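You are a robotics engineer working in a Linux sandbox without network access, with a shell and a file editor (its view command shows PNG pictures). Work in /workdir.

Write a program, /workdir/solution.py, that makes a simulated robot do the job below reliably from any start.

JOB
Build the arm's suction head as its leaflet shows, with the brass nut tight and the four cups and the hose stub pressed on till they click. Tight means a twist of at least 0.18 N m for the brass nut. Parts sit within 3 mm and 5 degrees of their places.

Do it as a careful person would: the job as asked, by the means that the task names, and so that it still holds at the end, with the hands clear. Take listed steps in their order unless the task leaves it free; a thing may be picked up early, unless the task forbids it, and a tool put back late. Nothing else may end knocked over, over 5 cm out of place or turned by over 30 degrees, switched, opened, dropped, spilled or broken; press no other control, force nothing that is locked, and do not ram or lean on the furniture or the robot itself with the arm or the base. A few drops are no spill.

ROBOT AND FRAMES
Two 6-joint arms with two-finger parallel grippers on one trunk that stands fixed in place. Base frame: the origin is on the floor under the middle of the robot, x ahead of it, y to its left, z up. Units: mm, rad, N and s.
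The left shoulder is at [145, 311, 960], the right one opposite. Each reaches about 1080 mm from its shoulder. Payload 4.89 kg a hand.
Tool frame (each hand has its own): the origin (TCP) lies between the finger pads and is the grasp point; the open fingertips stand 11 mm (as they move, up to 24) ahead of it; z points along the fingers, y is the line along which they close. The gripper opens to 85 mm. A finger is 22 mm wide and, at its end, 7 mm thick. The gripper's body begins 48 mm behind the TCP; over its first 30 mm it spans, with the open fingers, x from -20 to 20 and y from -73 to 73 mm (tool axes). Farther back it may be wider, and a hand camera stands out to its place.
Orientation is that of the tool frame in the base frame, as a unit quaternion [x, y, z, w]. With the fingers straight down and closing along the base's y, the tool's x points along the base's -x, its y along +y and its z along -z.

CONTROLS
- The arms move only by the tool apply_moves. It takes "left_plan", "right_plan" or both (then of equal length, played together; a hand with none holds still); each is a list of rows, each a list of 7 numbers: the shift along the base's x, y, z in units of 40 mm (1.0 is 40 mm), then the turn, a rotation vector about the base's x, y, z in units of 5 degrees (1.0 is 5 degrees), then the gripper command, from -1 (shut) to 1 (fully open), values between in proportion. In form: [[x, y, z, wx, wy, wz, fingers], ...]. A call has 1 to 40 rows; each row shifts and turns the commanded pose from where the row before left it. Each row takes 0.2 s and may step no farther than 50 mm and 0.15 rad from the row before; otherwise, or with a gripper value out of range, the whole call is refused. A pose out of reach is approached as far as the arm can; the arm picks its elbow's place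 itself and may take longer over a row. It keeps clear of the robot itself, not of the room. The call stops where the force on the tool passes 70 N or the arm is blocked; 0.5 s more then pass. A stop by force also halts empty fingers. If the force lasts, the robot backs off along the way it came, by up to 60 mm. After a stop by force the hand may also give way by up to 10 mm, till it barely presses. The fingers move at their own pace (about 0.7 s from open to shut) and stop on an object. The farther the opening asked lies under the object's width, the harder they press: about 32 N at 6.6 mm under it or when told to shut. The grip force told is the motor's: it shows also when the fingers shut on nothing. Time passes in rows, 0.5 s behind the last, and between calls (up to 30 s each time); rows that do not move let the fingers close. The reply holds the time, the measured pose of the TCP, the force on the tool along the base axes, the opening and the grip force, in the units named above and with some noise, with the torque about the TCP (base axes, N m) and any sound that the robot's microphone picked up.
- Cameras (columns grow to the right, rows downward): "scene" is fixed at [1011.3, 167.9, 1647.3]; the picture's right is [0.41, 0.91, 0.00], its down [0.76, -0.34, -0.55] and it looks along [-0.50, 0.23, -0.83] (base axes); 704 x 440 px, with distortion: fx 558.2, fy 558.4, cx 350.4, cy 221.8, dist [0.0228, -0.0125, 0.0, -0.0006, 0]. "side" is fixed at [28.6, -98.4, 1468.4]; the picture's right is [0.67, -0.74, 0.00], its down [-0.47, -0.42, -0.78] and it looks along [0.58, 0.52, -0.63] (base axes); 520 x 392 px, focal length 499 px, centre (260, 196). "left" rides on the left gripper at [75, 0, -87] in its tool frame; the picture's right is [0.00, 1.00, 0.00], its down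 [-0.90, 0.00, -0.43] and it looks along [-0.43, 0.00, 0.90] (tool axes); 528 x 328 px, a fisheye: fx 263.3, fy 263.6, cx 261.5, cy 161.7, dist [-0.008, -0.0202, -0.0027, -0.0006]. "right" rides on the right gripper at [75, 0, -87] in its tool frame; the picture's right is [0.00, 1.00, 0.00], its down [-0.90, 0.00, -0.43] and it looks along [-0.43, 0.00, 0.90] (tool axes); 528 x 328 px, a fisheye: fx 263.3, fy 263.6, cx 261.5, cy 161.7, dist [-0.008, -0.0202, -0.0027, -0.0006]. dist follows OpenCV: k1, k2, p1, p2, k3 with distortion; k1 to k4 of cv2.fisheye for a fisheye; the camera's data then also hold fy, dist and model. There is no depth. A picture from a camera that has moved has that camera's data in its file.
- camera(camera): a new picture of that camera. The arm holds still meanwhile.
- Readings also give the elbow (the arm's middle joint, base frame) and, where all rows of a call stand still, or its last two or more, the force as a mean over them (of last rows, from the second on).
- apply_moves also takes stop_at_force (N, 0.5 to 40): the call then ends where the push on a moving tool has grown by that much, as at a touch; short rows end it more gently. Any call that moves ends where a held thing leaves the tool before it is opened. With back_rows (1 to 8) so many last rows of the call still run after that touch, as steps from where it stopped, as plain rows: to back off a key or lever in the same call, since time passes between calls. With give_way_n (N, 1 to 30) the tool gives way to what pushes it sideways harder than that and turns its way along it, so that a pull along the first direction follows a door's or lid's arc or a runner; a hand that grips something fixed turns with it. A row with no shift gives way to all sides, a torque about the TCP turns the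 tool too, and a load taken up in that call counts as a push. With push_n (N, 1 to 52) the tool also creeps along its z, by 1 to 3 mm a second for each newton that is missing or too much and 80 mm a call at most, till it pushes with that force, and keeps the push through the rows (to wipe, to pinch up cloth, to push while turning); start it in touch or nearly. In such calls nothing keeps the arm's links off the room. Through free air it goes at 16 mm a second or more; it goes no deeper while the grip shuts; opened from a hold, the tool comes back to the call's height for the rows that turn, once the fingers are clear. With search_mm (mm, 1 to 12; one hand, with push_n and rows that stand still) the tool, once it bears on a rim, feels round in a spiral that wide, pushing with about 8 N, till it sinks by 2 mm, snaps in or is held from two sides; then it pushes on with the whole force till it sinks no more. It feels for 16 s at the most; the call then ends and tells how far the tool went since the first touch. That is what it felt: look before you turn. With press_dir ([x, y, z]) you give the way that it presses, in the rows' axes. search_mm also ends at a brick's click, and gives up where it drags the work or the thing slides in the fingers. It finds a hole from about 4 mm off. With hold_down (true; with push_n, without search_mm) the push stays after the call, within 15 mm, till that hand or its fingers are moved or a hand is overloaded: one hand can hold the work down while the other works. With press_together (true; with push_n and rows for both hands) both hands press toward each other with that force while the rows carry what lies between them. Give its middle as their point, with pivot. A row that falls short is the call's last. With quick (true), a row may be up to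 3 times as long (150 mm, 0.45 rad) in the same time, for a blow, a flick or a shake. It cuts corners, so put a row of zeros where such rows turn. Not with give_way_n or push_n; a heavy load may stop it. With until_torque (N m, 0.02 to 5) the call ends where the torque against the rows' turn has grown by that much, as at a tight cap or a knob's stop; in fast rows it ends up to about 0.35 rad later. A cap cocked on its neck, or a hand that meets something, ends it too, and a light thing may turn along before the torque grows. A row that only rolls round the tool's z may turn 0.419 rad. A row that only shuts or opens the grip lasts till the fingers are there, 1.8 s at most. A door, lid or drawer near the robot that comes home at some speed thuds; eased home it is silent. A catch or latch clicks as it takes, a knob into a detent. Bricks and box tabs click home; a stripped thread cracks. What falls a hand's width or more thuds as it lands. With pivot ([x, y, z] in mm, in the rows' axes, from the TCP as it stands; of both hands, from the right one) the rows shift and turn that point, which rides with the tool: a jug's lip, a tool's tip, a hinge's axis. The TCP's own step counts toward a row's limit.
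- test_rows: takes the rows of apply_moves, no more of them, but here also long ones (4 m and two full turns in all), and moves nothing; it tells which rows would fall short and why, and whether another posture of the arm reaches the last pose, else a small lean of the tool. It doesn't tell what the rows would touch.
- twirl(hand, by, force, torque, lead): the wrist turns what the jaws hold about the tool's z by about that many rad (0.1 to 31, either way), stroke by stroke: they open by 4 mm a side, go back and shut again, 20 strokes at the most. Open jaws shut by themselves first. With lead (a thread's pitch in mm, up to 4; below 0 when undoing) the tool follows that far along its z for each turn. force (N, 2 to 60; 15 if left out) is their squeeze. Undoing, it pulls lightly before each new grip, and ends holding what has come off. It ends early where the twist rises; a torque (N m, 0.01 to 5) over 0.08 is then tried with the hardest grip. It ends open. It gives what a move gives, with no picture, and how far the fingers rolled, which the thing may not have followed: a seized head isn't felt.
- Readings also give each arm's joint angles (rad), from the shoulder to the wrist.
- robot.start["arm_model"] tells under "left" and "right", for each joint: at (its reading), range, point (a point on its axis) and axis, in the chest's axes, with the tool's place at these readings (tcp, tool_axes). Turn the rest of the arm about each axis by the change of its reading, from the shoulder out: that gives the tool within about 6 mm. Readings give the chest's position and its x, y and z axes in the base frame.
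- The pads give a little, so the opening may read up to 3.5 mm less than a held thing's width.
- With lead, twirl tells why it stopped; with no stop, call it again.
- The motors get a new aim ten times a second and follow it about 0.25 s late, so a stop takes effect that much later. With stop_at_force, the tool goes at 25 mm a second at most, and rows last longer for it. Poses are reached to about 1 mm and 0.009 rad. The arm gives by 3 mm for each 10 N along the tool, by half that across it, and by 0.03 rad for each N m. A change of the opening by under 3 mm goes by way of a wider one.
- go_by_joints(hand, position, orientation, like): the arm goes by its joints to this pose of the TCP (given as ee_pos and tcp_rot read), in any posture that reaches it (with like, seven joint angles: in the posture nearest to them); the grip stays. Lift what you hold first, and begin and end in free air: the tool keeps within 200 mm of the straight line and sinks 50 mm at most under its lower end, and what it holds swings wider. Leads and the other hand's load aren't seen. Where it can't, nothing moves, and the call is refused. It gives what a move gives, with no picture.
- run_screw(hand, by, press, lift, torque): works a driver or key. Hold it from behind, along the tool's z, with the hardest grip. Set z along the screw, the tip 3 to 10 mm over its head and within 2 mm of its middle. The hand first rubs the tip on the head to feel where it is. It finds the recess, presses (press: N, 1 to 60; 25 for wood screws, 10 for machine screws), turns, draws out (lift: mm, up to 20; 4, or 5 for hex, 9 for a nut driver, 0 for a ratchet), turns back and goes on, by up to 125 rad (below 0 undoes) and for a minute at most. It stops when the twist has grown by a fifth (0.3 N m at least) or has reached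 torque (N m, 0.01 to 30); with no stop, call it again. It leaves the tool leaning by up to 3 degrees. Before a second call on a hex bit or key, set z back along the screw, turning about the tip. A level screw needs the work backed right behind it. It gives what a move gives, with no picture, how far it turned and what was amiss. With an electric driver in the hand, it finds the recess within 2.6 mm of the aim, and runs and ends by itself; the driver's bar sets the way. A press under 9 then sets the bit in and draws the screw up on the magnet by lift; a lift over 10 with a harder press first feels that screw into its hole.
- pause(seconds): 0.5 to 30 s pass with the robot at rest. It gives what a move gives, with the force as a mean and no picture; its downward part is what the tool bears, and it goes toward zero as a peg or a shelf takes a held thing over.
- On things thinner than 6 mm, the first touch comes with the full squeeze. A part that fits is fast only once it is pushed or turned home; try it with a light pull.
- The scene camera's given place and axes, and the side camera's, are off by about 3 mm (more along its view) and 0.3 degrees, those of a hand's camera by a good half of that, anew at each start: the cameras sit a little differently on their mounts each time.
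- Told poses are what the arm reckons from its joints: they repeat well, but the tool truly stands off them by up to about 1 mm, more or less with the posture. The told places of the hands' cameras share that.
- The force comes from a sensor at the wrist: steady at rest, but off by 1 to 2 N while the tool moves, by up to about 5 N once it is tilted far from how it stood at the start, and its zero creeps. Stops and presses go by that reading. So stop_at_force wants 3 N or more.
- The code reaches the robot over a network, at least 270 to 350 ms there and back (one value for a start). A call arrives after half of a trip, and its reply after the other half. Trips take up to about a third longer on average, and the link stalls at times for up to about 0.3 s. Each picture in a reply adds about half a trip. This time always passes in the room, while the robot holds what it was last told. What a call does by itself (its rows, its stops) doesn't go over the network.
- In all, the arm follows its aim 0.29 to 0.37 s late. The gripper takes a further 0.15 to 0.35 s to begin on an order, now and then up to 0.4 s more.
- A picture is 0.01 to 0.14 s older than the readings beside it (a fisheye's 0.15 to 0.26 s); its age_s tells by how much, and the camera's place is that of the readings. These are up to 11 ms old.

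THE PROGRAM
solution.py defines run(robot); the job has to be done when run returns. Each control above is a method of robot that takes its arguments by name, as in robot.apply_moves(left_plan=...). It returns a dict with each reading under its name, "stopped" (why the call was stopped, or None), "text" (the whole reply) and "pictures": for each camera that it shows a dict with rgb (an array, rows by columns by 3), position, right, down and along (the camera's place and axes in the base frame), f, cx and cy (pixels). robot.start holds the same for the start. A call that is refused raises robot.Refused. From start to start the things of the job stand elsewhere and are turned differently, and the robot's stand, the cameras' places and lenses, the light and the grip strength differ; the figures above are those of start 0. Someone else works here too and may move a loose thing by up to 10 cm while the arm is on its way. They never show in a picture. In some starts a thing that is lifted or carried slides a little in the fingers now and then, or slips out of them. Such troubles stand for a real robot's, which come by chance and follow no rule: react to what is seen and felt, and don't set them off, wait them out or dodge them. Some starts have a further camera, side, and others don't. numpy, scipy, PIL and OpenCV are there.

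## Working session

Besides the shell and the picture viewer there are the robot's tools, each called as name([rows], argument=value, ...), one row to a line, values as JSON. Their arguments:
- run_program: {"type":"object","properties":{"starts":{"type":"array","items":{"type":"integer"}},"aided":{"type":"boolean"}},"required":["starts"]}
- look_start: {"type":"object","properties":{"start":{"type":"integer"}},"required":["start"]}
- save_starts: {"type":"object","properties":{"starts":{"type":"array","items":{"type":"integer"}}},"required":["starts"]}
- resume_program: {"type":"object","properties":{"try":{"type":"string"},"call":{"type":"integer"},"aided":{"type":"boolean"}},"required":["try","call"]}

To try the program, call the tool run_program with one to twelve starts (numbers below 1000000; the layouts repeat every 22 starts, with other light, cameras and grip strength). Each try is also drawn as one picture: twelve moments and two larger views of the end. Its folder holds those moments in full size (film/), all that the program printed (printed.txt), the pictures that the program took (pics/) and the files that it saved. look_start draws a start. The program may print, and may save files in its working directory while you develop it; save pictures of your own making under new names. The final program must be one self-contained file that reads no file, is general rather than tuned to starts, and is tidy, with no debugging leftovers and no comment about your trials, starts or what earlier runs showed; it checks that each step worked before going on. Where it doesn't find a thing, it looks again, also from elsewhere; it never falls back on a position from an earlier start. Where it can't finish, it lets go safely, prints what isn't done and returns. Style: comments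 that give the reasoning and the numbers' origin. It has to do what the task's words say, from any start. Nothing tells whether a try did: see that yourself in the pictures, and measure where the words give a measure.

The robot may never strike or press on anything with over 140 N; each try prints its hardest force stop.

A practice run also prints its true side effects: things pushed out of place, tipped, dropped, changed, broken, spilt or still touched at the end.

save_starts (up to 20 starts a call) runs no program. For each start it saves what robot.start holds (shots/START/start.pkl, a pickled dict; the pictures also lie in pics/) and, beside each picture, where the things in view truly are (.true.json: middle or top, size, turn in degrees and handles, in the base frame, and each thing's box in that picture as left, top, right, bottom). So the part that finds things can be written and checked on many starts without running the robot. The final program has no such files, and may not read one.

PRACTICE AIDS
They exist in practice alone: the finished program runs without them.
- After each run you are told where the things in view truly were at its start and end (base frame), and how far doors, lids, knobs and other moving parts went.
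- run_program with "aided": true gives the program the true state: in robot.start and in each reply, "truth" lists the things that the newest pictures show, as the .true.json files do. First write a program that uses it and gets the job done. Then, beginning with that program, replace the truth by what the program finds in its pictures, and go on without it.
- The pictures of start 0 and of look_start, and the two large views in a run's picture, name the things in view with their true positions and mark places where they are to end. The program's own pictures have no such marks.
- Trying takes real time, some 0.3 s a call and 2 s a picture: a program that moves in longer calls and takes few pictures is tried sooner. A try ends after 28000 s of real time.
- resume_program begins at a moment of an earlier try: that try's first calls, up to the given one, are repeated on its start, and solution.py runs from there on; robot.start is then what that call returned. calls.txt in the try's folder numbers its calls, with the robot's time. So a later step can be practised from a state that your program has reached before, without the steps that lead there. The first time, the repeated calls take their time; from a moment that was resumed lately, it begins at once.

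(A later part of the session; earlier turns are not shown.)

```bash
cd /workdir; cat src/1_shapes.py; cat src/4_arm.py
```

```text
"""Builds the suction head in the order of its leaflet.

The head body stands on the bench. The hose stub clicks onto the spigot on its lug. Over its shaft go the impeller,
the seal ring, the pleated filter, the filter cover, the nozzle cross (one arm over the lug), the light ring (a lamp
over each arm) and the brass nut. The four cups click onto the pins of the cross.

Seeing: the scene camera finds each part roughly by its colour and footprint. A hand camera then measures it by
fitting a model's edges to the picture, and in the same way measures the head and the part in the fingers together.
Moving: one arm, the builder, fits all the parts. The other, the helper, hands over those that the builder cannot take
and keeps the head from turning while the nut is tightened. Whatever touches something moves by feel.
Checking: every step is checked by force, sound and a picture. One that fails is begun afresh from what is then seen.

Units are mm, rad and N, in the base frame. A part's own frame has its origin in the middle of its lower face, z up.
"""
from itertools import chain, count, product

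import cv2
import numpy as np
from scipy.spatial.transform import Rotation

UP = np.array([0.0, 0.0, 1.0])
# Height of the bench top, as the fingertips feel it.
BENCH = 740.0
# Maps have cells of about one pixel of the scene camera (1.1 m away, focal length 560 px).
CELL = 2.0
# First guesses of a part's turn. Half a step moves the body's lug by under 4 mm, which a fit still catches.
TURNS = np.radians(np.arange(0, 360, 6))


class Trouble(Exception):
    """A step did not work out."""


# ---------------------------------------------------------------- geometry

def spin(vector):
    return Rotation.from_rotvec(vector).as_matrix()


def wrap(angle, period=2 * np.pi):
    """The equivalent angle nearest to zero."""
    return (angle + period / 2) % period - period / 2


def flat(angle):
    """The level unit vector with this bearing."""
    return np.array([np.cos(angle), np.sin(angle), 0.0])


class Pose:
    """A rigid placement: origin p and axes R (as columns)."""

    def __init__(self, p=(0, 0, 0), R=np.eye(3)):
        self.p, self.R = np.array(p, float), np.array(R, float)

    @staticmethod
    def upright(x, y, z=BENCH, yaw=0.0):
        return Pose((x, y, z), spin(yaw * UP))

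    def __matmul__(self, other):
        return Pose(self.out(other.p), self.R @ other.R)

    def inverse(self):
        return Pose(-self.p @ self.R, self.R.T)

    def out(self, points):
        return np.asarray(points) @ self.R.T + self.p

    def into(self, points):
        return (np.asarray(points) - self.p) @ self.R

    def shifted(self, shift):
        return Pose(self.p + shift, self.R)

    def nudged(self, step):
        """Shifted by step[:3] and turned about its own origin by step[3:], both in the outer axes."""
        return Pose(self.p + step[:3], spin(step[3:]) @ self.R)

    def near(self, other, distance, angle):
        return np.linalg.norm(self.p - other.p) < distance and np.sum(self.R * other.R) > 1 + 2 * np.cos(angle)

    @property
    def yaw(self):
        return np.arctan2(self.R[1, 0], self.R[0, 0])

    @property
    def tilt(self):
        return np.arccos(np.clip(self.R[2, 2], -1, 1))


def tube(radius, z0, z1, bore=0.0, at=(0, 0)):
    """An upright round solid, as (middle, half sizes, radius of the bore). A box has None for a bore."""
    return np.array([*at, (z0 + z1) / 2]), np.array([radius, radius, (z1 - z0) / 2]), bore


def box(x0, x1, y0, y1, z0, z1):
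    lo, hi = np.array([x0, y0, z0], float), np.array([x1, y1, z1], float)
    return (lo + hi) / 2, abs(hi - lo) / 2, None


def edge(points, sides, face, crease, tone):
    """Rows of: point, normal of the wall, face (+1 top, -1 bottom), crease (it shows also where wall and face are both
    in view), tone (+1 if the solid is brighter than what lies beyond the edge, -1 if darker, 0 if either)."""
    return np.column_stack([points, sides, np.tile([face, crease, tone], (len(points), 1))])


def rim(radius, z, face=1, crease=True, tone=0, at=(0, 0)):
    """A circular edge; a negative radius makes it the mouth of a bore."""
    ring = np.array([flat(a) for a in np.linspace(0, 2 * np.pi, int(np.clip(4 * abs(radius), 14, 72)), endpoint=False)])
    return edge(np.array([*at, z]) + abs(radius) * ring, np.sign(radius) * ring, face, crease, tone)


def outline(x0, x1, y0, y1, z, face=1, crease=True, tone=0):
    """The four edges of a level rectangle."""
    corners = np.array([[x0, y0, z], [x1, y0, z], [x1, y1, z], [x0, y1, z]], float)
    rows = []
    for a, b in zip(corners, np.roll(corners, -1, axis=0)):
        length = np.linalg.norm(b - a)
        points = a + np.outer(np.arange(2, length - 1, 2.5), (b - a) / length)
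        rows.append(edge(points, np.tile(np.cross(b - a, UP) / length, (len(points), 1)), face, crease, tone))
    return np.vstack(rows)


class Shape:
    """Solids, which tell what hides or touches what, and the edges that show in a picture."""

    def __init__(self, solids, edges=()):
        self.solids = solids
        self.edges = np.vstack([np.zeros((0, 9)), *edges])
        # An edge is left out where another solid covers it.
        beside = self.edges[:, :3] + 0.5 * self.edges[:, 3:6] - 0.5 * np.outer(self.edges[:, 6], UP)
        self.edges = self.edges[self.distance(beside) > 0]
        self.bounds = np.min([m - h for m, h, _ in solids], axis=0), np.max([m + h for m, h, _ in solids], axis=0)
        self.height = self.bounds[1][2]

    def distance(self, points):
        """About how far points (own frame) lie outside the shape; below zero inside."""
        nearest = np.full(points.shape[:-1], np.inf)
        for middle, half, bore in self.solids:
            d = abs(points - middle)
            if bore is None:
                across = np.maximum(d[..., 0] - half[0], d[..., 1] - half[1])
            else:
                radius = np.hypot(d[..., 0], d[..., 1])
                across = np.maximum(radius - half[0], bore - radius) if bore else radius - half[0]
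            nearest = np.minimum(nearest, np.maximum(across, d[..., 2] - half[2]))
        return nearest

    def lowest(self, pose):
        """The height of the shape's lowest point."""
        up = abs(pose.R[2])
        return min(pose.out(middle)[2] - (up @ half if bore is None else up[2] * half[2] + np.hypot(*up[:2]) * half[0])
                   for middle, half, bore in self.solids)


class Part(Shape):
    """A part of the kit.
    paint: its colour at some heights.
    width, tips, aside: it is gripped across this width, the fingertips this high up it and this far off its axis.
    play: how much wider the fingers open to let go of it.
    mouth, seat: the height of its foot over the bench where it meets its shaft, spigot or pin, and when it is home.
    fold: in how many turned positions it looks and fits alike (0 if in all).
    falls: how it can lie when it has fallen over, as the arguments of Rest.
    flanks: its round walls, as (radius, from, to)."""

    def __init__(self, name, solids, edges, paint, width, tips, aside=0.0, play=8.0, mouth=94.0, seat=0.0, fold=0,
                 falls=(), flanks=()):
        super().__init__(solids, edges)
        self.name, self.paint, self.width, self.tips, self.aside = name, paint, width, tips, aside
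        self.play, self.mouth, self.seat, self.fold, self.flanks = play, mouth, seat, fold, flanks
        self.middle = self.height / 2 * UP
        # The skin is a cloud of surface points, some 3 mm apart, for reckoning clearances and outlines.
        grid = np.mgrid[-75:76:3, -75:76:3, self.height:0:-4].reshape(3, -1).T
        self.skin = grid[abs(self.distance(grid) + 1) <= 2]
        self.radius = np.hypot(*self.skin[:, :2].T).max()
        self.tipping = np.arctan2(solids[0][1][1], self.height / 2)
        self.rests = [Rest(self, 0, width), *[Rest(self, *fall) for fall in falls]]
        self.upright = self.rests[0]


class Rest:
    """A way for a part to lie on the bench: tipped about its y by so many degrees, its middle over the origin.
    A tipped part is gripped across this width, at this height up its axis."""

    def __init__(self, part, tilt, width, hold=15.0):
        self.part, self.tilt, self.width, self.hold = part, np.radians(tilt), width, hold
        self.lying = 0 < tilt < 180
        R = spin([0, self.tilt, 0])
        self.pose = Pose(-R @ part.middle, R)
        self.pose = self.pose.shifted(-part.lowest(self.pose) * UP)
        self.height = self.pose.out(part.skin)[:, 2].max()
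        fold = 1 if self.lying else part.fold
        self.turns = TURNS[:len(TURNS) // fold] if fold in (1, 4) else [0.0]
        # For finding it: a band 4 to 8 mm round its footprint, and level slices through it with their colours.
        patch = np.stack(np.mgrid[-40:41, -40:41, 0:1], -1)[:, :, 0] * CELL
        outside = np.min([part.distance(self.pose.into(patch + z * UP)) for z in np.arange(2, self.height, 2)], axis=0)
        self.around, self.slices = abs(outside - 6) < 2, []
        levels, names = np.array(list(part.paint)), np.array(list(part.paint.values()))
        for z in self.height * np.array([0.55, 0.85]) if self.lying else self.pose.out(np.outer(levels, UP))[:, 2]:
            points = self.pose.into(patch + z * UP)
            inside, colour = part.distance(points) < -0.5, names[abs(points[..., 2:] - levels).argmin(axis=2)]
            self.slices += [(z, name, inside & (colour == name)) for name in set(colour[inside])]


class Stack:
    """Parts that move as one. members are (part, pose in the stack's frame)."""
    flanks, bounds = (), (np.array([-75, -75, 0]), np.array([75, 75, 105]))

    def __init__(self, pose):
        self.pose, self.members, self.edges = pose, [], np.zeros((0, 9))

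    def add(self, part, pose):
        pose = self.pose.inverse() @ pose
        self.members.append((part, pose))
        # The seal ring sits with play, and a dark edge needs the bright bench behind it.
        if part is not SEAL:
            rows = part.edges[(part.edges[:, 8] >= 0) | (part is BODY)]
            self.edges = np.vstack([self.edges, np.hstack([pose.out(rows[:, :3]), rows[:, 3:6] @ pose.R.T, rows[:, 6:]])])

    def parts(self):
        return [(part, self.pose @ pose) for part, pose in self.members]

    def distance(self, points):
        return np.min([part.distance(pose.into(points)) for part, pose in self.members], axis=0)


# ---------------------------------------------------------------- the kit and the hand

# The kit's sizes are measured with the hand cameras and, across the grips, with the fingers. A seat is the sum of the
# heights under it. The fingertips go as low as the part's seat on the head leaves room for.
SPIGOT = (58.0, 0.0)
PINS = [43.0 * flat(k * np.pi / 2)[:2] for k in range(4)]
BOLTS = [37.0 * flat((k + 0.5) * np.pi / 2)[:2] for k in range(4)]

# Base plate, lug, collar, neck, shaft and spigot. It is carried by its shaft.
BODY = Part('head body',
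            [tube(45, 0, 9.5), box(40, 72, -14, 14, 0, 9.5), tube(28, 0, 30, 22), tube(24.5, 0, 37, 22),
             tube(3.9, 0, 94), tube(6, 0, 20, at=SPIGOT)],
            [rim(44.9, 9.1, crease=False, tone=-1), rim(44.8, 0.8, -1, False, -1),
             outline(40, 72, -14, 14, 9.1, 1, False, -1),
             rim(6, 19.6, tone=1, at=SPIGOT), *[rim(3.25, 11.7, tone=1, at=bolt) for bolt in BOLTS]],
            {5: 'black', 25: 'black'}, width=8, tips=45, fold=1)
STUB = Part('hose stub', [tube(13, 0, 16.5, 6.2), tube(10, 0, 49, 7)],
            [rim(10.05, 49.2), rim(-7.05, 49.2, tone=1), rim(10.1, 16.9, -1, False, 1), rim(12.8, 0, -1, False, -1)],
            {6: 'black', 42: 'grey'}, width=20, tips=27, mouth=20, seat=10,
            falls=[(95, 20, 33)], flanks=[(10, 24, 48), (13, 1, 13)])
# It is held by its hub, as the fingers have to follow it into the body's neck, 44 mm wide.
IMPELLER = Part('impeller', [tube(21, 0, 14, 4.2), tube(8, 0, 28, 4.2)],
                [rim(7.95, 28), rim(-4.1, 28.2, tone=1), rim(21, 0, -1), rim(-4.1, 0, -1, tone=1)],
                {5: 'yellow', 22: 'yellow'}, width=16, tips=17, play=4, seat=10,
                falls=[(90, 42), (131, 42, 8)])
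# Rubber, so it is pinched by its wall to stay round.
SEAL = Part('seal ring', [tube(29.2, 0, 8, 25)],
            [rim(29.15, 7.7), rim(-25, 7.2), rim(29.2, 0, -1, False)],
            {4: 'orange'}, width=4.2, tips=2.5, aside=26.9, mouth=37, seat=30)
FILTER = Part('pleated filter', [tube(20, 0, 24, 4.2)],
              [rim(19.85, 24.1), rim(-4.2, 23.6, tone=1), rim(19.8, 0.3, -1, False, -1), rim(-4.2, 0.3, -1, tone=1)],
              {5: 'grey', 22: 'grey'}, width=40, tips=8, seat=38,
              falls=[(90, 40)], flanks=[(19.8, 1, 23)])
COVER = Part('filter cover', [tube(28, 0, 28, 22.3), tube(28, 24, 28, 4.2)],
             [rim(27.9, 27.9), rim(-4.1, 28, tone=1), rim(27.85, 0, -1), rim(-22.3, 0, -1, tone=1)],
             {5: 'grey', 26: 'grey'}, width=56, tips=8, seat=38,
             falls=[(90, 56), (180, 56)], flanks=[(27.9, 1, 27)])
CROSS = Part('nozzle cross',
             [box(-53, 53, -9, 9, 0, 8), box(-9, 9, -53, 53, 0, 8), tube(17, 0, 8, 4.2), tube(12, 0, 19.6, 4.2),
              *[tube(3, 0, 17, at=pin) for pin in PINS]],
             [rim(11.9, 19.6), rim(-4.1, 19.6, tone=1), rim(17, 8),
              outline(-53, 53, -9, 9, 8), outline(-9, 9, -53, 53, 8)],
             {5: 'grey'}, width=24, tips=10, seat=66, fold=4)
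LIGHT = Part('light ring', [tube(25, 0, 10.6, 12.3)],
             [rim(24.85, 10.6), rim(-12.3, 10.6), rim(24.9, 0.3, -1), rim(-12.3, 0.3, -1)],
             {5: 'blue'}, width=50, tips=2, mouth=86, seat=74, fold=12,
             falls=[(90, 50), (180, 50, 5)], flanks=[(24.9, 1, 10)])
NUT = Part('brass nut', [tube(14, 0, 14, 4.2)],
           [rim(14, 14), rim(-4.2, 14, tone=1), rim(14, 0, -1), rim(-4.2, 0, -1, tone=1)],
           {5: 'yellow', 13: 'yellow'}, width=28, tips=6, seat=86,
           falls=[(90, 28), (180, 28, 7)], flanks=[(14, 1, 13)])
CUP = Part('suction cup', [tube(9.4, 0, 26, 3.4), tube(11, 26, 29, 9)],
           [rim(11, 28.9), rim(-2.8, 25, tone=1), rim(9.35, 0, -1, tone=-1), rim(-3.6, 0, -1, tone=1)],
           {5: 'teal', 22: 'teal'}, width=19, tips=9, mouth=83, seat=74,
           falls=[(88, 19), (180, 19, 10)], flanks=[(9.4, 1, 22)])

# The gripper's body as the robot's description gives it, and a case round the hand camera's given place.
PALM = [box(-20, 20, -73, 73, -78, -48), tube(42, -240, -78)]
CAMERA_CASE = box(40, 100, -26, 26, -130, -70)


def tip_reach(opening):
    """How far the fingertips stand ahead of the TCP: felt on the bench at these openings."""
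    return np.interp(opening, [0, 20, 28, 40, 50, 59, 70, 85], [24.2, 24.3, 23.9, 22.8, 21.1, 19.3, 16.6, 11])


def hand_shape(opening, *more):
    """The gripper in the tool frame, with more solids if given."""
    y, tip = opening / 2, tip_reach(opening)
    solids = [*PALM, *more]
    # Each finger: the pad, the link behind it, and the knuckle that stands out to the side.
    for side in (-1, 1):
        solids += [box(-11, 11, side * y, side * (y + 7.5), tip - 22, tip),
                   box(-14, 14, side * y, side * (y + 16), tip - 40, tip - 22),
                   box(-20, 20, side * y, side * min(y + 42, 73), -48, tip - 40)]
    return Shape(solids)


# ---------------------------------------------------------------- moving

DOWN = np.diag([1.0, -1.0, -1.0])
# The hand camera in the tool frame, as the pictures' data give it.
CAMERA = Pose((75, 0, -87.8), spin([0, -0.4456, 0]) @ spin([0, 0, np.pi / 2]))
STILL = np.zeros(6)
# At this height of the TCP the fingertips pass 30 mm over a standing leaflet.
OVER_ALL = BENCH + 320


def tool(p, yaw, lean=0.0):
    """Fingers down with the camera on the side of yaw, then leant so that the camera comes on top."""
    return Pose(p, spin(yaw * UP) @ spin([0, -lean, 0]) @ DOWN)


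def lean_of(pose):
    return np.arcsin(pose.R[2, 0])


def rows_along(poses):
    """Rows for apply_moves, less the fingers: in its units of 40 mm and 5 degrees."""
    return [[*(b.p - a.p) / 40, *Rotation.from_matrix(b.R @ a.R.T).as_rotvec(degrees=True) / 5]
            for a, b in zip(poses, poses[1:])]


class Arm:
    """One arm. offset is how far the TCP stands off its told place by the camera's data, and mount the camera's own
    error. beyond lists poses that the arm turned out not to reach."""

    # From the arm model: the span of upper arm and forearm, stretched (425 + 392) and with the elbow folded to its
    # stop, then the wrist's offsets aside and ahead, and its distance from the TCP.
    STRETCHED, FOLDED, ASIDE, AHEAD, HAND = 817.0, 150.0, 134.0, 100.0, 242.0
    # The last joint goes to 2.96 rad either way.
    LAST_JOINT = 2.95

    def __init__(self, robot, name):
        self.robot, self.name = robot, name
        self.side = 1 if name == 'left' else -1
        self.shoulder = np.add(robot.start['chest position'], robot.start['arm_model'][name]['point'][0])
        self.offset, self.mount = np.zeros(3), np.zeros(6)
        self.asked, self.sunk, self.clicked, self.beyond = 85.0, 0.0, False, []
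        self.read(robot.start)

    def read(self, reply):
        self.reply = reply
        self.told = Pose(reply[f'{self.name}_ee_pos'], Rotation.from_quat(reply[f'{self.name}_tcp_rot']).as_matrix())
        self.opening = reply[f'{self.name}_width']
        self.force = np.array(reply[f'{self.name}_contact_force'])
        self.squeeze = reply[f'{self.name}_finger_force']
        self.twist = reply[f'{self.name}_ft_torque'][2]
        self.last_joint = self.side * reply[f'{self.name}_joint angles'][-1]
        # The reply tells of a click that the microphone picked up as a snap.
        self.clicked |= 'snap' in reply['text']

    @property
    def pose(self):
        return self.told.shifted(self.offset)

    def distance(self, p):
        return np.hypot(*(p - self.shoulder)[:2])

    def posture(self, pose):
        """For a tool pose: the bearing of the arm's plane, the last joint's angle, the length of arm
        to spare, and the middles of the wrist's three housings."""
        wrist = pose.out([0, 0, -self.HAND]) - self.shoulder
        heading = np.arctan2(wrist[1], wrist[0]) + self.side * np.arcsin(min(self.ASIDE / np.hypot(*wrist[:2]), 1))
        across = flat(heading + np.pi / 2)
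        ahead = np.cross(pose.R[:, 2], across)
        ahead /= np.linalg.norm(ahead)
        corner = wrist - self.AHEAD * ahead
        span = np.hypot(corner @ flat(heading), corner[2])
        return (heading, np.arctan2(-ahead @ pose.R[:, 1], -ahead @ pose.R[:, 0]),
                min(self.STRETCHED - span, span - self.FOLDED),
                self.shoulder + [wrist, corner, corner + self.side * self.ASIDE * across])

    def easy_yaw(self, p):
        """The tool's yaw over a place with the last joint in the middle of its range."""
        return self.posture(tool(p, 0))[0] + np.pi

    @property
    def parking(self):
        """In front of the arm's own shoulder, clear of the bench's middle."""
        p = np.array([380, 480 * self.side, OVER_ALL])
        return tool(p, self.easy_yaw(p))

    def within_reach(self, pose):
        """The pose, moved towards the middle of the arm's range as far as it has to be."""
        outward = (pose.p - self.shoulder) * [1, 1, 0] / self.distance(pose.p)
        while (slack := self.posture(pose)[2]) < 8:
            pose = pose.shifted((9 - slack) * outward * (1 if self.distance(pose.p) < 560 else -1))
        return pose

    def path(self, start, goals, step):
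        """Poses a row apart along straight ways, kept in reach, turning in the sense that spares the last joint."""
        poses = [start]
        for goal in map(self.within_reach, goals):
            start = poses[-1]
            turn = sum(self.posture(goal)[:2]) - sum(self.posture(start)[:2])
            turn += wrap(goal.yaw - start.yaw - turn)
            tip = Rotation.from_matrix(start.R.T @ spin(-turn * UP) @ goal.R).as_rotvec()
            # A row may go 50 mm and 0.15 rad.
            least = max(np.linalg.norm(goal.p - start.p) / step, np.hypot(turn, np.linalg.norm(tip)) / 0.14)
            for rows in count(max(int(np.ceil(least - 0.02)), 1)):
                leg = [self.within_reach(Pose(start.p + t * (goal.p - start.p), spin(t * turn * UP) @ start.R @ spin(t * tip)))
                       for t in np.linspace(0, 1, rows + 1)[1:]]
                if all(np.linalg.norm(b.p - a.p) < 49 for a, b in zip([start] + leg, leg)):
                    break
            poses += leg
        return poses

    def play(self, rows, **options):
        """Runs up to 40 rows and returns why they were stopped, if they were."""
        plan = [[*map(float, row), self.asked / 42.5 - 1] for row in rows]
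        self.read(self.robot.apply_moves(**{f'{self.name}_plan': plan}, **options))
        if self.reply['stopped']:
            self.sunk = 0.0
        elif 'push_n' in options:
            # After a push the aim lies deeper than the tool by the give of the arm (0.3 mm/N) and of the pads.
            self.sunk = 0.385 * options['push_n']
        return self.reply['stopped']

    def way(self, goals, step):
        """The path from the arm's present aim, which the rows of a call count from."""
        start, self.sunk = self.pose.shifted(self.sunk * self.pose.R[:, 2]), 0.0
        return self.path(start, goals, step)

    def go(self, *goals, step=45.0, settle=0, **options):
        """Through free air; settle adds rows of rest, so that a picture taken next is sharp and true."""
        poses = self.way(goals, step)
        poses += poses[-1:] * settle
        for first in range(0, len(poses) - 1, 40):
            leg = poses[first:first + 41]
            stopped = self.play(rows_along(leg), **options)
            if stopped:
                raise Trouble(f'the {self.name} arm was {stopped}')
            if not self.pose.near(leg[-1], 10, 0.1):
                # With no force on the tool, it is the arm's own limit.
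                self.beyond += poses[-1:] * bool(np.linalg.norm(self.force) < 12)
                raise Trouble(f'the {self.name} arm falls short')

    def feel(self, shift, force=6.0):
        """Moves slowly until the tool meets something, and tells whether it did."""
        step = max(8.0, np.linalg.norm(shift) / 30)
        return bool(self.play(rows_along(self.way([self.pose.shifted(shift)], step)), stop_at_force=force))

    def push(self, force, **options):
        """Presses along the fingers with this force."""
        return self.play([STILL] * 3, push_n=force, **options)

    def rolling(self, by, pace=0.41):
        """Rows that turn the tool about its own z, clockwise from above. Such a row may turn 0.419 rad."""
        rows = max(int(np.ceil(abs(by) / pace)), 1)
        return [[0, 0, 0, *self.told.R[:, 2] * np.degrees(by / rows) / 5]] * rows

    def grip(self, opening):
        self.asked = float(np.clip(opening, 0, 85))
        self.play([STILL] * 2)

    def look(self):
        """A picture by the hand's camera, which knows where the fingers are in it."""
        view = View(self.robot.camera(camera=self.name)['pictures'][self.name], self.mount)
        view.tool, view.hand = view.told @ CAMERA.inverse(), hand_shape(self.opening)
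        view.hidden_by = [(view.hand, view.tool)]
        self.offset = view.tool.p - self.told.p
        return view
```

```bash
cd /workdir; cat src/2_fit.py
```

```text
# ---------------------------------------------------------------- seeing

class View:
    """A picture and the camera that took it. mount is the error of the camera's told pose."""

    def __init__(self, picture, mount=np.zeros(6)):
        self.lens = picture
        self.rgb = picture['rgb'].astype(np.float32)
        # The told axes are rounded, so they are made square again.
        u, _, vt = np.linalg.svd(np.column_stack([picture[k] for k in ('right', 'down', 'along')]))
        self.told = Pose(picture['position'], u @ vt)
        self.mount = mount
        self.hidden_by = []

    def camera(self, mount=None):
        return self.told @ Pose().nudged(self.mount if mount is None else mount)

    def project(self, points, mount=None):
        """Pixels of points, by OpenCV's lens models. Far outside the picture these fold back, hence the caps."""
        lens = self.lens
        x, y, z = np.moveaxis(self.camera(mount).into(points), -1, 0)
        k = np.append(lens.get('dist', []), np.zeros(5))
        if lens.get('model') == 'fisheye':
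            r = np.hypot(x, y) + 1e-9
            t = np.minimum(np.arctan2(r, z), 1.4)
            scale = t * np.polyval([k[3], k[2], k[1], k[0], 1], t * t) / r
            x, y = x * scale, y * scale
        else:
            x, y = x / np.maximum(z, 1), y / np.maximum(z, 1)
            r2 = np.minimum(x * x + y * y, 1.5)
            scale = np.polyval([k[4], k[1], k[0], 1], r2)
            x, y = (x * scale + 2 * k[2] * x * y + k[3] * (r2 + 2 * x * x),
                    y * scale + 2 * k[3] * x * y + k[2] * (r2 + 2 * y * y))
        return np.stack([lens['f'] * x + lens['cx'], lens.get('fy', lens['f']) * y + lens['cy']], -1)

    def in_frame(self, pixels, margin=3):
        size = np.array(self.rgb.shape[1::-1])
        return np.all((pixels > margin) & (pixels < size - 1 - margin), axis=-1)

    def sees(self, points, shapes, margin):
        """Which points have a free line of sight past shapes, a list of (shape, pose)."""
        sight = self.camera().p - points
        length = np.linalg.norm(sight, axis=1, keepdims=True)
        # Steps finer than the thinnest wall. Nothing in the way is farther than 300 mm from what is looked at.
        steps = np.r_[1:20:1.5, 20:min(length.max(initial=0), 330) - 30:3]
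        marched = points[:, None] + steps[None, :, None] * (sight / length)[:, None]
        free = np.ones(len(points), bool)
        for shape, pose in shapes:
            own = pose.into(marched)
            near = np.all((own > shape.bounds[0] - 2) & (own < shape.bounds[1] + 2), axis=2)
            ray, step = np.nonzero(near)
            # The margin grows from nothing, since a point lies on its own shape.
            free[ray[shape.distance(own[near]) <= np.minimum(margin, 0.1 * steps[step] - 0.3)]] = False
        return free


def visible_edges(view, shape, pose, others):
    """The edge rows that should show in this view. A part on its side also shows the flanks of its round walls."""
    rows, eye = shape.edges, pose.into(view.camera().p)
    sight = eye - rows[:, :3]
    sight /= np.linalg.norm(sight, axis=1, keepdims=True)
    wall, face = np.sum(sight * rows[:, 3:6], axis=1), sight[:, 2] * rows[:, 6]
    # An edge of a face in view shows as a crease or an outline; that of a hidden face only at the foot of a seen wall.
    rows = rows[np.where(face > 0, (rows[:, 7] > 0) | (wall < 0), wall > 0.15)]
    for radius, z0, z1 in shape.flanks if abs(pose.R[2, 2]) < 0.5 else ():
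        for sense in (-1, 1):
            side = flat(np.arctan2(eye[1], eye[0]) + sense * np.arccos(min(radius / np.hypot(*eye[:2]), 1)))
            points = radius * side + np.outer(np.arange(z0, z1, 1.5), UP)
            rows = np.vstack([rows, edge(points, np.tile(side, (len(points), 1)), 0, True, 0)])
    rows = rows[view.in_frame(view.project(pose.out(rows[:, :3])))]
    points = pose.out(rows[:, :3])
    return rows[view.sees(points, [(shape, pose)], 0.3) & view.sees(points, others + view.hidden_by, 1.2)]


class Trace:
    """How strong an edge the picture has at each offset across each expected edge point."""
    STEP = 0.25

    def __init__(self, view, rows, pose, reach):
        self.view, self.points = view, rows[:, :3]
        self.pixels = view.project(pose.out(self.points))
        tangents = np.where(rows[:, 6:7], np.cross(UP, rows[:, 3:6]), UP)
        along = view.project(pose.out(self.points + 0.1 * tangents)) - self.pixels
        along /= np.linalg.norm(along, axis=1, keepdims=True)
        self.normals = along[:, ::-1] * [1, -1]
        outward = view.project(pose.out(self.points + 0.1 * rows[:, 3:6])) - self.pixels
        self.normals *= np.sign(np.sum(outward * self.normals, axis=1))[:, None]
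        offsets = np.arange(-reach - 3, reach + 3.01, self.STEP)
        line = self.pixels[:, None] + offsets[None, :, None] * self.normals[:, None]
        profile = 0
        for aside in (-1, 0, 1):
            at = (line + aside * along[:, None]).astype(np.float32)
            profile = profile + cv2.remap(view.rgb, at[..., 0], at[..., 1], cv2.INTER_CUBIC,
                                          borderMode=cv2.BORDER_REPLICATE) / 3
        # The change of colour over 2 px, about the blur of an edge; it counts only if it has the expected tone.
        drop = profile[:, :-8] - profile[:, 8:]
        self.offsets = offsets[4:-4]
        self.strength = np.linalg.norm(drop, axis=2) * (drop.sum(axis=2) * rows[:, 8:9] >= 0)

    def support(self, shifts):
        """Summed edge evidence if the whole outline lay shifted by so many pixels."""
        index = np.rint((self.normals @ shifts.T - self.offsets[0]) / self.STEP).astype(int)
        found = np.take_along_axis(self.strength, np.clip(index, 0, len(self.offsets) - 1), axis=1)
        # Strong edges count little more than fair ones (25 grey levels), so that a glint cannot win.
        return np.sum(found / (found + 25), axis=0)

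    def peaks(self, reach):
        """Sub-pixel place of the strongest edge near each point, and whether there is one."""
        s = self.strength
        crest = (s >= np.roll(s, 1, axis=1)) & (s >= np.roll(s, -1, axis=1)) & (abs(self.offsets) <= reach)
        weighted = np.sqrt(s) * crest * np.exp(-0.5 * (self.offsets / reach) ** 2)
        best = np.argmax(weighted, axis=1)
        top = s[np.arange(len(s)), best] * (weighted.max(axis=1) > 0)
        near = abs(self.offsets - self.offsets[best][:, None]) <= 1.5
        weights = np.clip(s - 0.65 * top[:, None], 0, None) * near + 1e-9 * near
        offsets = weights @ self.offsets / weights.sum(axis=1)
        # A change of under 9 grey levels may be grain.
        return self.pixels + offsets[:, None] * self.normals, top > 9


# How far a guess may be off in x, y, z and in its turns about them: for a part that stands on the bench, and for
# one whose height is left free. Then the same for a hand camera on its mount, from the robot's description.
STANDING = np.array([30, 30, 1e-3, 1e-6, 1e-6, 0.3])
ROUGH = np.array([30, 30, 4, 1e-6, 1e-6, 0.3])
MOUNT_SPREAD = np.array([1.5, 1.5, 2.5, 0.003, 0.003, 0.003])


class Fit:
    """Fits a shape's edges to pictures. spread tells how far the guess may be off along and about the given axes, and
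    reach how far round it the outline is first searched for. With calibrate, the camera's mount is fitted too.
    The result is pose, with the count of the edge points that should show and the share of them that was found."""

    def __init__(self, views, shape, guess, spread=STANDING, others=(), reach=4.0, axes=np.eye(3), calibrate=False):
        others, mount = list(others), views[0].mount
        origin = np.append(np.zeros(6), mount if calibrate else [])
        spread = np.append(spread, MOUNT_SPREAD if calibrate else [])
        state = origin.copy()
        self.pose, self.mount, self.share, self.count = guess, mount, 0.0, 0
        edges = [(view, visible_edges(view, shape, guess, others)) for view in views]
        edges = [(view, rows) for view, rows in edges if len(rows)]
        if sum(len(rows) for _, rows in edges) < 12:
            return
        spans = axes.T[:2] * np.reshape(reach, (-1, 1))
        starts = [guess.shifted(self.slide(view, rows, guess, spans)) for view, rows in edges]
        state[:3] = (starts[0].p - guess.p) @ axes

        def placed(s):
            return guess.nudged(np.append(axes @ s[:3], axes @ s[3:6]))

        # Edges are looked for in an ever narrower band (px), each time followed by a robust least-squares step.
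        for band in (3.0, 2.0, 1.5, 1.2):
            if band == 2.0:
                edges = [(view, visible_edges(view, shape, self.pose, others)) for view, _ in edges]
                edges = [(view, rows) for view, rows in edges if len(rows)]
                if not edges:
                    return
            traces = [Trace(view, rows, start, band) for (view, rows), start in zip(edges, starts)]
            peaks = [trace.peaks(band) for trace in traces]
            found = np.concatenate([ok for _, ok in peaks])

            def misses(s):
                pose, m = placed(s), s[6:] if calibrate else None
                return np.concatenate([np.sum((t.view.project(pose.out(t.points), m) - at) * t.normals, axis=1)
                                       for t, (at, _) in zip(traces, peaks)])

            small = np.tile([1e-3] * 3 + [1e-5] * 3, 2)
            miss = misses(state)
            slope = np.column_stack([(misses(state + h * e) - miss) / h for h, e in zip(small, np.eye(len(state)))])
            step = np.zeros(len(state))
            for _ in range(5):
                # Neighbouring edge points err alike, so each counts as good to about 1 px only.
                weights = found / (1 + ((miss + slope @ step) / (0.3 * band)) ** 2)
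                normal = (slope.T * weights) @ slope + np.diag(spread ** -2.0)
                step = -np.linalg.solve(normal, slope.T @ (weights * miss) + state / spread ** 2)
            state += step
            self.pose = placed(state)
            starts = [self.pose] * len(views)
            if calibrate:
                self.mount = state[6:].copy()
                for view in views:
                    view.mount = self.mount
        hits, rows = found & (abs(miss + slope @ step) < 0.7), np.vstack([rows for _, rows in edges])
        # Round edges match in any turn, so those that tell the turn must be found nearly as well as the rest.
        keyed = hits[abs(np.cross(rows[:, :3], rows[:, 3:6])[:, 2]) > 15]
        self.count, self.share = len(hits), min(np.mean(hits), np.mean(keyed) + 0.12 if len(keyed) >= 10 else 1)

    @property
    def good(self):
        """Most of the outline is there, which the wood's grain and other parts do not give by chance."""
        return bool(self.share > 0.5 and self.count >= 20)

    @property
    def weight(self):
        """For choosing between fits: a long outline is better evidence than a short one."""
        return self.share * np.sqrt(self.count)

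    @staticmethod
    def slide(view, rows, guess, spans):
        """The shift, within these two vectors either way, at which the outline finds the most edge."""
        middle = guess.out(rows[:, :3].mean(axis=0))
        pixels = 100 * (view.project(middle + spans / 100) - view.project(middle))
        lengths = np.linalg.norm(pixels, axis=1)
        shares = np.stack(np.meshgrid(*[np.linspace(-1, 1, 2 * int(n / 0.7) + 3) for n in lengths]), -1).reshape(-1, 2)
        support = Trace(view, rows, guess, np.ceil(np.hypot(*lengths))).support(shares @ pixels)
        return shares[np.argmax(support * (1 - 0.05 * np.sum(shares ** 2, axis=1)))] @ spans
```

```bash
cd /workdir; cat src/3_find.py
```

```text
# ---------------------------------------------------------------- finding

def ramp(values, nothing, full):
    return np.clip((values - nothing) / (full - nothing), 0, 1)


def level_grid(middle, reach):
    ticks = np.arange(-reach, reach, CELL)
    return np.stack(np.meshgrid(middle[0] + ticks, middle[1] + ticks, indexing='ij'), -1)


def colours(view):
    """For each colour of the kit, and for the bench's wood, how well each pixel matches it (0 to 1).
    Colours are taken as log ratios to the wood nearby, which cancels the light and the camera's cast. The limits lie
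    midway between the ratios of the wood and of the parts' paints."""
    logs = np.log(cv2.GaussianBlur(view.rgb, (0, 0), 0.6) + 4)
    tones = np.dstack([logs.mean(axis=2), logs[..., 0] - logs[..., 1], logs[..., 2] - logs[..., 1]])
    # The wood's tint is a common one among bright, warm pixels: of those, the yellowest (the others are walls and floor).
    counts, reds, blues = np.histogram2d(*tones[tones[..., 0] > 4][:, 1:].T, 50, [(-0.1, 0.4), (-0.55, -0.05)])
    counts = cv2.GaussianBlur(counts, (0, 0), 1.5)
    i, j = np.nonzero((counts >= cv2.dilate(counts, np.ones((5, 5)))) & (counts >= 0.2 * counts.max()))
    wood = min(np.column_stack([reds[i], blues[j]]) + 0.005, key=lambda tint: tint @ [0.8, 1])
    bare = np.float32(np.all(abs(tones[..., 1:] - wood) < 0.05, axis=2) & (tones[..., 0] > 3.8))[..., None]
    local = cv2.blur(np.dstack([tones * bare, bare]), (81, 81)) + 0.02 * np.array([4.7, *wood, 1])
    light, red, blue = np.moveaxis(tones - local[..., :3] / local[..., 3:], 2, 0)
    lit = ramp(light, -1.3, -0.9)
    return {'bench': lit * ramp(abs(red), 0.1, 0.06) * ramp(blue, 0.11, 0.07) * ramp(blue, -0.22, -0.14),
            'black': 1 - lit,
            'grey': lit * ramp(blue, 0.05, 0.12) * ramp(blue, 0.42, 0.32) * ramp(red, -0.35, -0.22) * ramp(red, 0.04, -0.02),
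            'teal': ramp(red, -0.3, -0.6),
            'blue': ramp(blue, 0.3, 0.5) * ramp(red, -0.7, -0.5),
            'yellow': ramp(blue, -0.15, -0.35) * ramp(red, 0.36, 0.26),
            'orange': lit * ramp(red, 0.1, 0.28)}


def silhouettes(view, shapes):
    """The pixels that these parts cover, and a few more all round."""
    mask = np.zeros(view.rgb.shape[:2], np.uint8)
    for part, pose in shapes:
        cv2.fillConvexPoly(mask, cv2.convexHull(np.int32(view.project(pose.out(part.skin)))), 1)
    return cv2.dilate(mask, np.ones((9, 9))) > 0


class Snapshot:
    """How a held part looks in the hand's camera. As that rides with the fingers, it stays so unless the part slides,
    which shows as a shift up or down the picture."""

    def __init__(self, view, part, pose):
        # The fingers never move in the picture, so they are left out.
        mask = cv2.erode(np.uint8(silhouettes(view, [(part, pose)])), np.ones((5, 5)))
        for middle, half, _ in view.hand.solids[len(PALM):]:
            corners = view.tool.out(middle + (half + 0.8) * list(product((-1, 1), repeat=3)))
            cv2.fillConvexPoly(mask, cv2.convexHull(np.int32(view.project(corners))), 0)
        self.mask = mask > 0
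        self.then = self.creases(view)[self.mask]

    @staticmethod
    def creases(view):
        """How sharply the picture changes from row to row, faint and strong edges counting much alike."""
        change = np.linalg.norm(cv2.Sobel(np.log(cv2.GaussianBlur(view.rgb, (0, 0), 0.7) + 8), -1, 0, 1), axis=2)
        return change / (change + 0.5)

    def matches(self, view):
        now = self.creases(view)
        likeness = {rows: np.corrcoef(self.then, np.roll(now, rows, axis=0)[self.mask])[0, 1] for rows in range(-20, 21)}
        best = max(likeness, key=likeness.get)
        note('snapshot', best, likeness[best])
        # One row is about 0.5 mm at the fingers. The background changes as the hand moves, so a modest likeness will do.
        return abs(best) <= 1 and likeness[best] > 0.22


class Survey:
    """A picture's colours, laid out on level planes over a square of the bench."""

    def __init__(self, view, middle, reach, ignore=()):
        self.view, self.grid, self.lookups = view, level_grid(middle, reach), {}
        covered = silhouettes(view, ignore)
        self.colours = {name: np.where(covered, name == 'bench', match) for name, match in colours(view).items()}

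    def plane(self, image, height):
        if height not in self.lookups:
            points = np.dstack([self.grid, np.full(self.grid.shape[:2], BENCH + height)])
            self.lookups[height] = np.float32(self.view.project(points))
        return cv2.remap(np.float32(image), self.lookups[height], None, cv2.INTER_LINEAR)

    def candidates(self, rest, number, within=True):
        """What looks like a part resting in this way on the bench, as (score, pose), the best first."""
        def mean_over(plane, mask, yaw):
            turned = cv2.warpAffine(np.float32(mask), cv2.getRotationMatrix2D((40, 40), np.degrees(yaw), 1), mask.shape)
            return cv2.filter2D(plane, -1, turned / turned.sum(), borderType=cv2.BORDER_CONSTANT).clip(0)

        # The score is the share of bare wood round the part times the mean match of its slices.
        around = np.maximum(*[self.plane(self.colours['bench'], height) for height in (0, rest.height)])
        slices = [(self.plane(self.colours[colour], height), mask) for height, colour, mask in rest.slices]
        best, yaws = np.zeros((2, *self.grid.shape[:2]))
        for yaw in rest.turns:
            score = mean_over(around, rest.around, yaw)
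            for plane, mask in slices:
                score *= mean_over(plane, mask, yaw) ** (1 / len(slices))
            yaws[score > best] = yaw
            best = np.maximum(best, score)
        found, best = [], best * within
        for _ in range(number):
            at = np.unravel_index(best.argmax(), best.shape)
            found.append((best[at], Pose.upright(*self.grid[at], yaw=yaws[at]) @ rest.pose))
            best[np.linalg.norm(self.grid - self.grid[at], axis=2) < rest.part.radius + 12] = 0
        return found


def turned(pose, turns, about=np.zeros(3)):
    """The pose turned by each of these angles round the vertical through a point of its own."""
    return [Pose(pose.out(about)) @ Pose.upright(0, 0, 0, turn) @ Pose(-pose.R @ about, pose.R) for turn in turns]


def locate(view, shape, guesses, others, reach):
    """Fits a resting shape from the best of some guesses. Its height is left free, as a camera that sits a little
    off along its view sees everything too large or too small; it is then slid along the line of sight to where
    it rests."""
    fit = max((Fit([view], shape, guess, ROUGH, others, reach) for guess in guesses), key=lambda f: f.weight)
    fit = Fit([view], shape, fit.pose, ROUGH, others, reach=2)
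    sight = fit.pose.out(shape.edges[:, :3].mean(axis=0)) - view.camera().p
    fit.pose = fit.pose.shifted(sight * (guesses[0].p[2] - fit.pose.p[2]) / sight[2])
    return fit


def painted(view, part, pose, others):
    """How well the picture has the part's colour where its top would show (0 to 1)."""
    level, colour = max(part.paint.items())
    points = pose.out(part.skin[part.skin[:, 2] > level - 3])
    points = points[view.in_frame(view.project(points)) & view.sees(points + 2 * UP, others + view.hidden_by, 0.5)]
    columns, rows = np.int32(np.rint(view.project(points))).T
    return colours(view)[colour][rows, columns].sum() / max(len(points), 1)


def lamps(view, foot):
    """For a light ring with its lower face here: the bearing of one of the twelve white lamps, and how plain they are."""
    angles = np.linspace(0, 2 * np.pi, 144, endpoint=False)
    pixels = np.float32(view.project(foot + [19 * flat(a) + LIGHT.height * UP for a in angles]))
    red = cv2.remap(view.rgb[..., 0], pixels[None], None, cv2.INTER_LINEAR)[0]
    # The lamps lie on a circle of 19 mm. White differs most from the ring's blue in red.
    wave = red @ np.exp(12j * angles) / red.sum()
    return np.angle(wave) / 12, abs(wave)


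class Thing:
    """A loose part. brought says that the robot has set it down within easy reach."""

    def __init__(self, rest, pose, brought=False):
        self.rest, self.part, self.pose, self.brought = rest, rest.part, pose, brought

    @staticmethod
    def at(rest, place, yaw, brought=False):
        return Thing(rest, Pose.upright(*place[:2], BENCH, yaw) @ rest.pose, brought)

    @property
    def place(self):
        return np.append(self.pose.out(self.part.middle)[:2], BENCH)

    @property
    def yaw(self):
        return (self.pose @ self.rest.pose.inverse()).yaw


class Bench:
    """What is known of the bench: where it is bare, where the loose parts are, and the head so far.
    mistaken lists places where a part was looked for in vain, and fallen the parts that may have tipped over."""
    # The square that is mapped takes in all that either arm can reach ahead of the robot.
    MIDDLE, REACH = (620, 100), 700

    def __init__(self):
        self.loose, self.mistaken, self.stacks, self.fallen = [], [], [], set()
        self.grid = level_grid(self.MIDDLE, self.REACH)
        self.bare, self.pale = np.zeros((2, *self.grid.shape[:2]), np.float32)
        self.outside, self.likely = None, True

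    def head(self):
        return [member for stack in self.stacks for member in stack.parts()]

    def standing(self, but=None):
        return [(thing.part, thing.pose) for thing in self.loose if thing is not but] + self.head()

    def survey(self, view, wanted):
        """Finds the wanted parts in a picture of the whole bench: the surest first, one to a place."""
        survey = Survey(view, self.MIDDLE, self.REACH, self.head())
        found = [(score, Thing(rest, pose)) for part in set(wanted)
                 for rest in (part.rests if part in self.fallen else [part.upright])
                 for score, pose in survey.candidates(rest, 8, self.likely)]
        wanted, things = list(wanted), []
        for score, thing in sorted(found, key=lambda f: -f[0]):
            part = thing.part
            taken = [other.place for other in things] + [p for other, p in self.mistaken if other is part]
            # The bar is low, as the hand camera checks each find. Two finds within 35 mm are one thing.
            if part in wanted and score > 0.35 and all(np.linalg.norm(thing.place - p) > 35 for p in taken):
                wanted.remove(part)
                things.append(Thing.at(part.upright, thing.place, thing.yaw))
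        return things

    def map(self, view):
        """Adds a picture to the map of bare wood; what is not bare in any picture counts as clutter."""
        survey = Survey(view, self.MIDDLE, self.REACH, self.standing())
        self.bare = np.maximum(self.bare, cv2.blur(survey.plane(survey.colours['bench'], 0), (3, 3)))
        self.pale = np.maximum(self.pale, cv2.blur(survey.plane(survey.colours['grey'], 0), (25, 25)))
        _, labels, stats, _ = cv2.connectedComponentsWithStats(
            cv2.morphologyEx(np.uint8(self.bare > 0.5), cv2.MORPH_OPEN, np.ones((5, 5))))
        top = np.uint8(labels == 1 + stats[1:, cv2.CC_STAT_AREA].argmax())
        self.margin = CELL * cv2.distanceTransform(top, cv2.DIST_L2, 5)
        depth = CELL * cv2.distanceTransform(1 - top, cv2.DIST_L2, 5)
        # One picture does not tell heights, so clutter is taken to rise steeply from its edge: where it is pale,
        # to the 265 mm of a standing leaflet, elsewhere to the 30 mm of small parts.
        heights = np.minimum(2.5 * depth, np.where(self.pale > 0.25, 265, 30))
        points = np.dstack([self.grid, BENCH + heights])[::4, ::4]
        self.clutter = points[(depth[::4, ::4] > 2) & (depth[::4, ::4] < 200)]

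    def obstacles(self, near, but=None):
        points = np.vstack([self.clutter, *[pose.out(part.skin) for part, pose in self.standing(but)]])
        return points[np.hypot(*(points - near)[:, :2].T) < 450]

    def free_spots(self, part, near, limits, border=14):
        """Bare spots for a part, the best first: roomy, near a place, and within limits, a list of (arm, farthest)."""
        grid, room = self.grid[::4, ::4], self.margin[::4, ::4]
        # The head keeps 40 mm more round it, for the hand that works there. 45 mm round a part is ample for fingers.
        for other, pose in self.standing():
            room = np.minimum(room, np.linalg.norm(grid - pose.p[:2], axis=2) - other.radius - 40 * (other is BODY))
        rating = np.minimum(room - part.radius, 45) - 0.06 * np.linalg.norm(grid - near[:2], axis=2)
        rating[(room < min(part.radius + 8, 62)) | (self.outside[::4, ::4] >= border)] = -np.inf
        for arm, farthest in limits:
            distance = np.linalg.norm(grid - arm.shoulder[:2], axis=2)
            rating[(distance > farthest) | (distance < 380)] = -np.inf
        spots = []
        while len(spots) < 10 and rating.max() > -np.inf:
            spots.append(np.append(grid[np.unravel_index(rating.argmax(), rating.shape)], BENCH))
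            rating[np.linalg.norm(grid - spots[-1][:2], axis=2) < 60] = -np.inf
        return spots

    def mark_patch(self):
        """Walls in shade can look like wood, so things are set down only on or close by the patch that the kit lay on."""
        cells = [(thing.pose.p[:2] - self.grid[0, 0])[::-1] / CELL for thing in self.loose if thing.part is not STUB]
        patch = cv2.fillConvexPoly(np.zeros(self.bare.shape, np.uint8), cv2.convexHull(np.int32(cells)), 1)
        self.outside = CELL * cv2.distanceTransform(1 - patch, cv2.DIST_L2, 5)
        self.likely = (self.outside < 300) * np.where(self.margin > 0, 1, 0.7)

    def shun(self, spot):
        """Nothing more is set down here."""
        self.outside[np.linalg.norm(self.grid - spot[:2], axis=2) < 50] = np.inf

    def sightings(self, view, survey, rests, thing):
        """The ways in which a picture may show a thing, as (fit, thing), in groups by place, the likeliest first."""
        part, guess = thing.part, thing.place
        known = [other.place for other in self.loose if other is not thing]
        found = [(score, Thing(rest, pose)) for rest in rests for score, pose in survey.candidates(rest, 4) if score > 0.3]
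        found += [(0.8 if thing.rest.tilt else 0.3, thing)] * (thing.rest in rests)
        # Nearer finds come first, and those that are known as another thing last.
        found.sort(key=lambda f: np.linalg.norm(f[1].place - guess) / 300 - f[0]
                   + any(np.linalg.norm(f[1].place - p) < 20 for p in known))
        while found:
            place, fits = found[0][1].place, []
            others = [(other, pose) for other, pose in self.standing(thing) if np.linalg.norm(pose.p - place) > 30]
            for score, seen in [f for f in found if np.linalg.norm(f[1].place - place) < 20]:
                found.remove((score, seen))
                for turns in np.radians([[0, -12, 12], [168, 180, 192]]) if seen.rest.lying else [seen.rest.turns]:
                    fit = locate(view, part, turned(seen.pose, turns, part.middle), others, 18 if part is BODY else 6)
                    note('seen', part.name, round(np.degrees(seen.rest.tilt)), score, fit)
                    if fit.good and (fit.share > 0.6 if seen.rest.tilt
                                     else seen is not thing or painted(view, part, fit.pose, others) > 0.4):
                        fits.append((fit, Thing(seen.rest, fit.pose)))
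            yield fits

    def recognise(self, view, thing):
        """Measures a loose part in a close picture; it may have been moved by a hand's width, or have fallen over."""
        part, survey = thing.part, Survey(view, thing.place, 170, self.head())
        # A clear fit standing upright settles it; else all the rests compete, with a tenth more for the one expected.
        for rests in ([part.upright], part.rests)[part in self.fallen:]:
            fits = next(filter(None, self.sightings(view, survey, rests, thing)), [])
            fit, seen = max(fits, key=lambda f: f[0].weight * (1 + 0.1 * (f[1].pose.R[:, 2] @ thing.pose.R[:, 2] > 0.7)),
                            default=(None, None))
            if fit and (fit.share > 0.7 or len(rests) == len(part.rests)):
                if part is LIGHT and not seen.rest.lying:
                    bearing, plainness = lamps(view, seen.place)
                    note('lamps', plainness)
                    # Only its upper face has lamps, which make the red vary by well over a tenth.
                    seen = Thing.at(LIGHT.rests[0 if plainness > 0.09 else -1], seen.place, bearing)
                thing.rest, thing.pose = seen.rest, seen.pose
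                self.loose = [t for t in self.loose if t is thing or np.linalg.norm(t.place - thing.place) > 18]
                return True
        return False

    def fit_on(self, part, pose):
        """Notes a part as fitted. The cross can turn on the body, so it begins a stack of its own."""
        if part in (BODY, CROSS):
            self.stacks.append(Stack(Pose.upright(*pose.p[:2], BENCH, pose.yaw)))
        self.stacks[-1].add(part, pose)

    def move_head(self, top):
        motion = top @ self.stacks[-1].pose.inverse()
        for stack in self.stacks:
            stack.pose = motion @ stack.pose

    def follow_head(self, view, held=()):
        """Measures the head, by its upper stack, where it was last seen."""
        top = self.stacks[-1]
        fit = Fit([view], top, top.pose, others=held, reach=4)
        note('head', fit)
        if fit.good:
            self.move_head(fit.pose)
        return fit.good

    def find_head(self, view, held=()):
        """Measures the head when it may have been shifted or turned, and each stack's own turn."""
        base, top = self.stacks[0], self.stacks[-1]
        for guess in [top.pose] + [pose for _, pose in Survey(view, top.pose.p, 170).candidates(BODY.upright, 3)]:
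            fit = locate(view, top, turned(guess, TURNS), held, 22)
            note('find head', guess.p, fit)
            # A head in view shows over 150 edge points. On a small scrap of it, some turn always fits.
            if not fit.good or fit.count < 60:
                continue
            self.move_head(fit.pose)
            if base is not top:
                fit = locate(view, base, turned(base.pose, TURNS), [*top.parts(), *held], 2)
                note('base', fit)
                base.pose = Pose.upright(*top.pose.p, fit.pose.yaw) if fit.good else base.pose
            return fit.good
        return False
```

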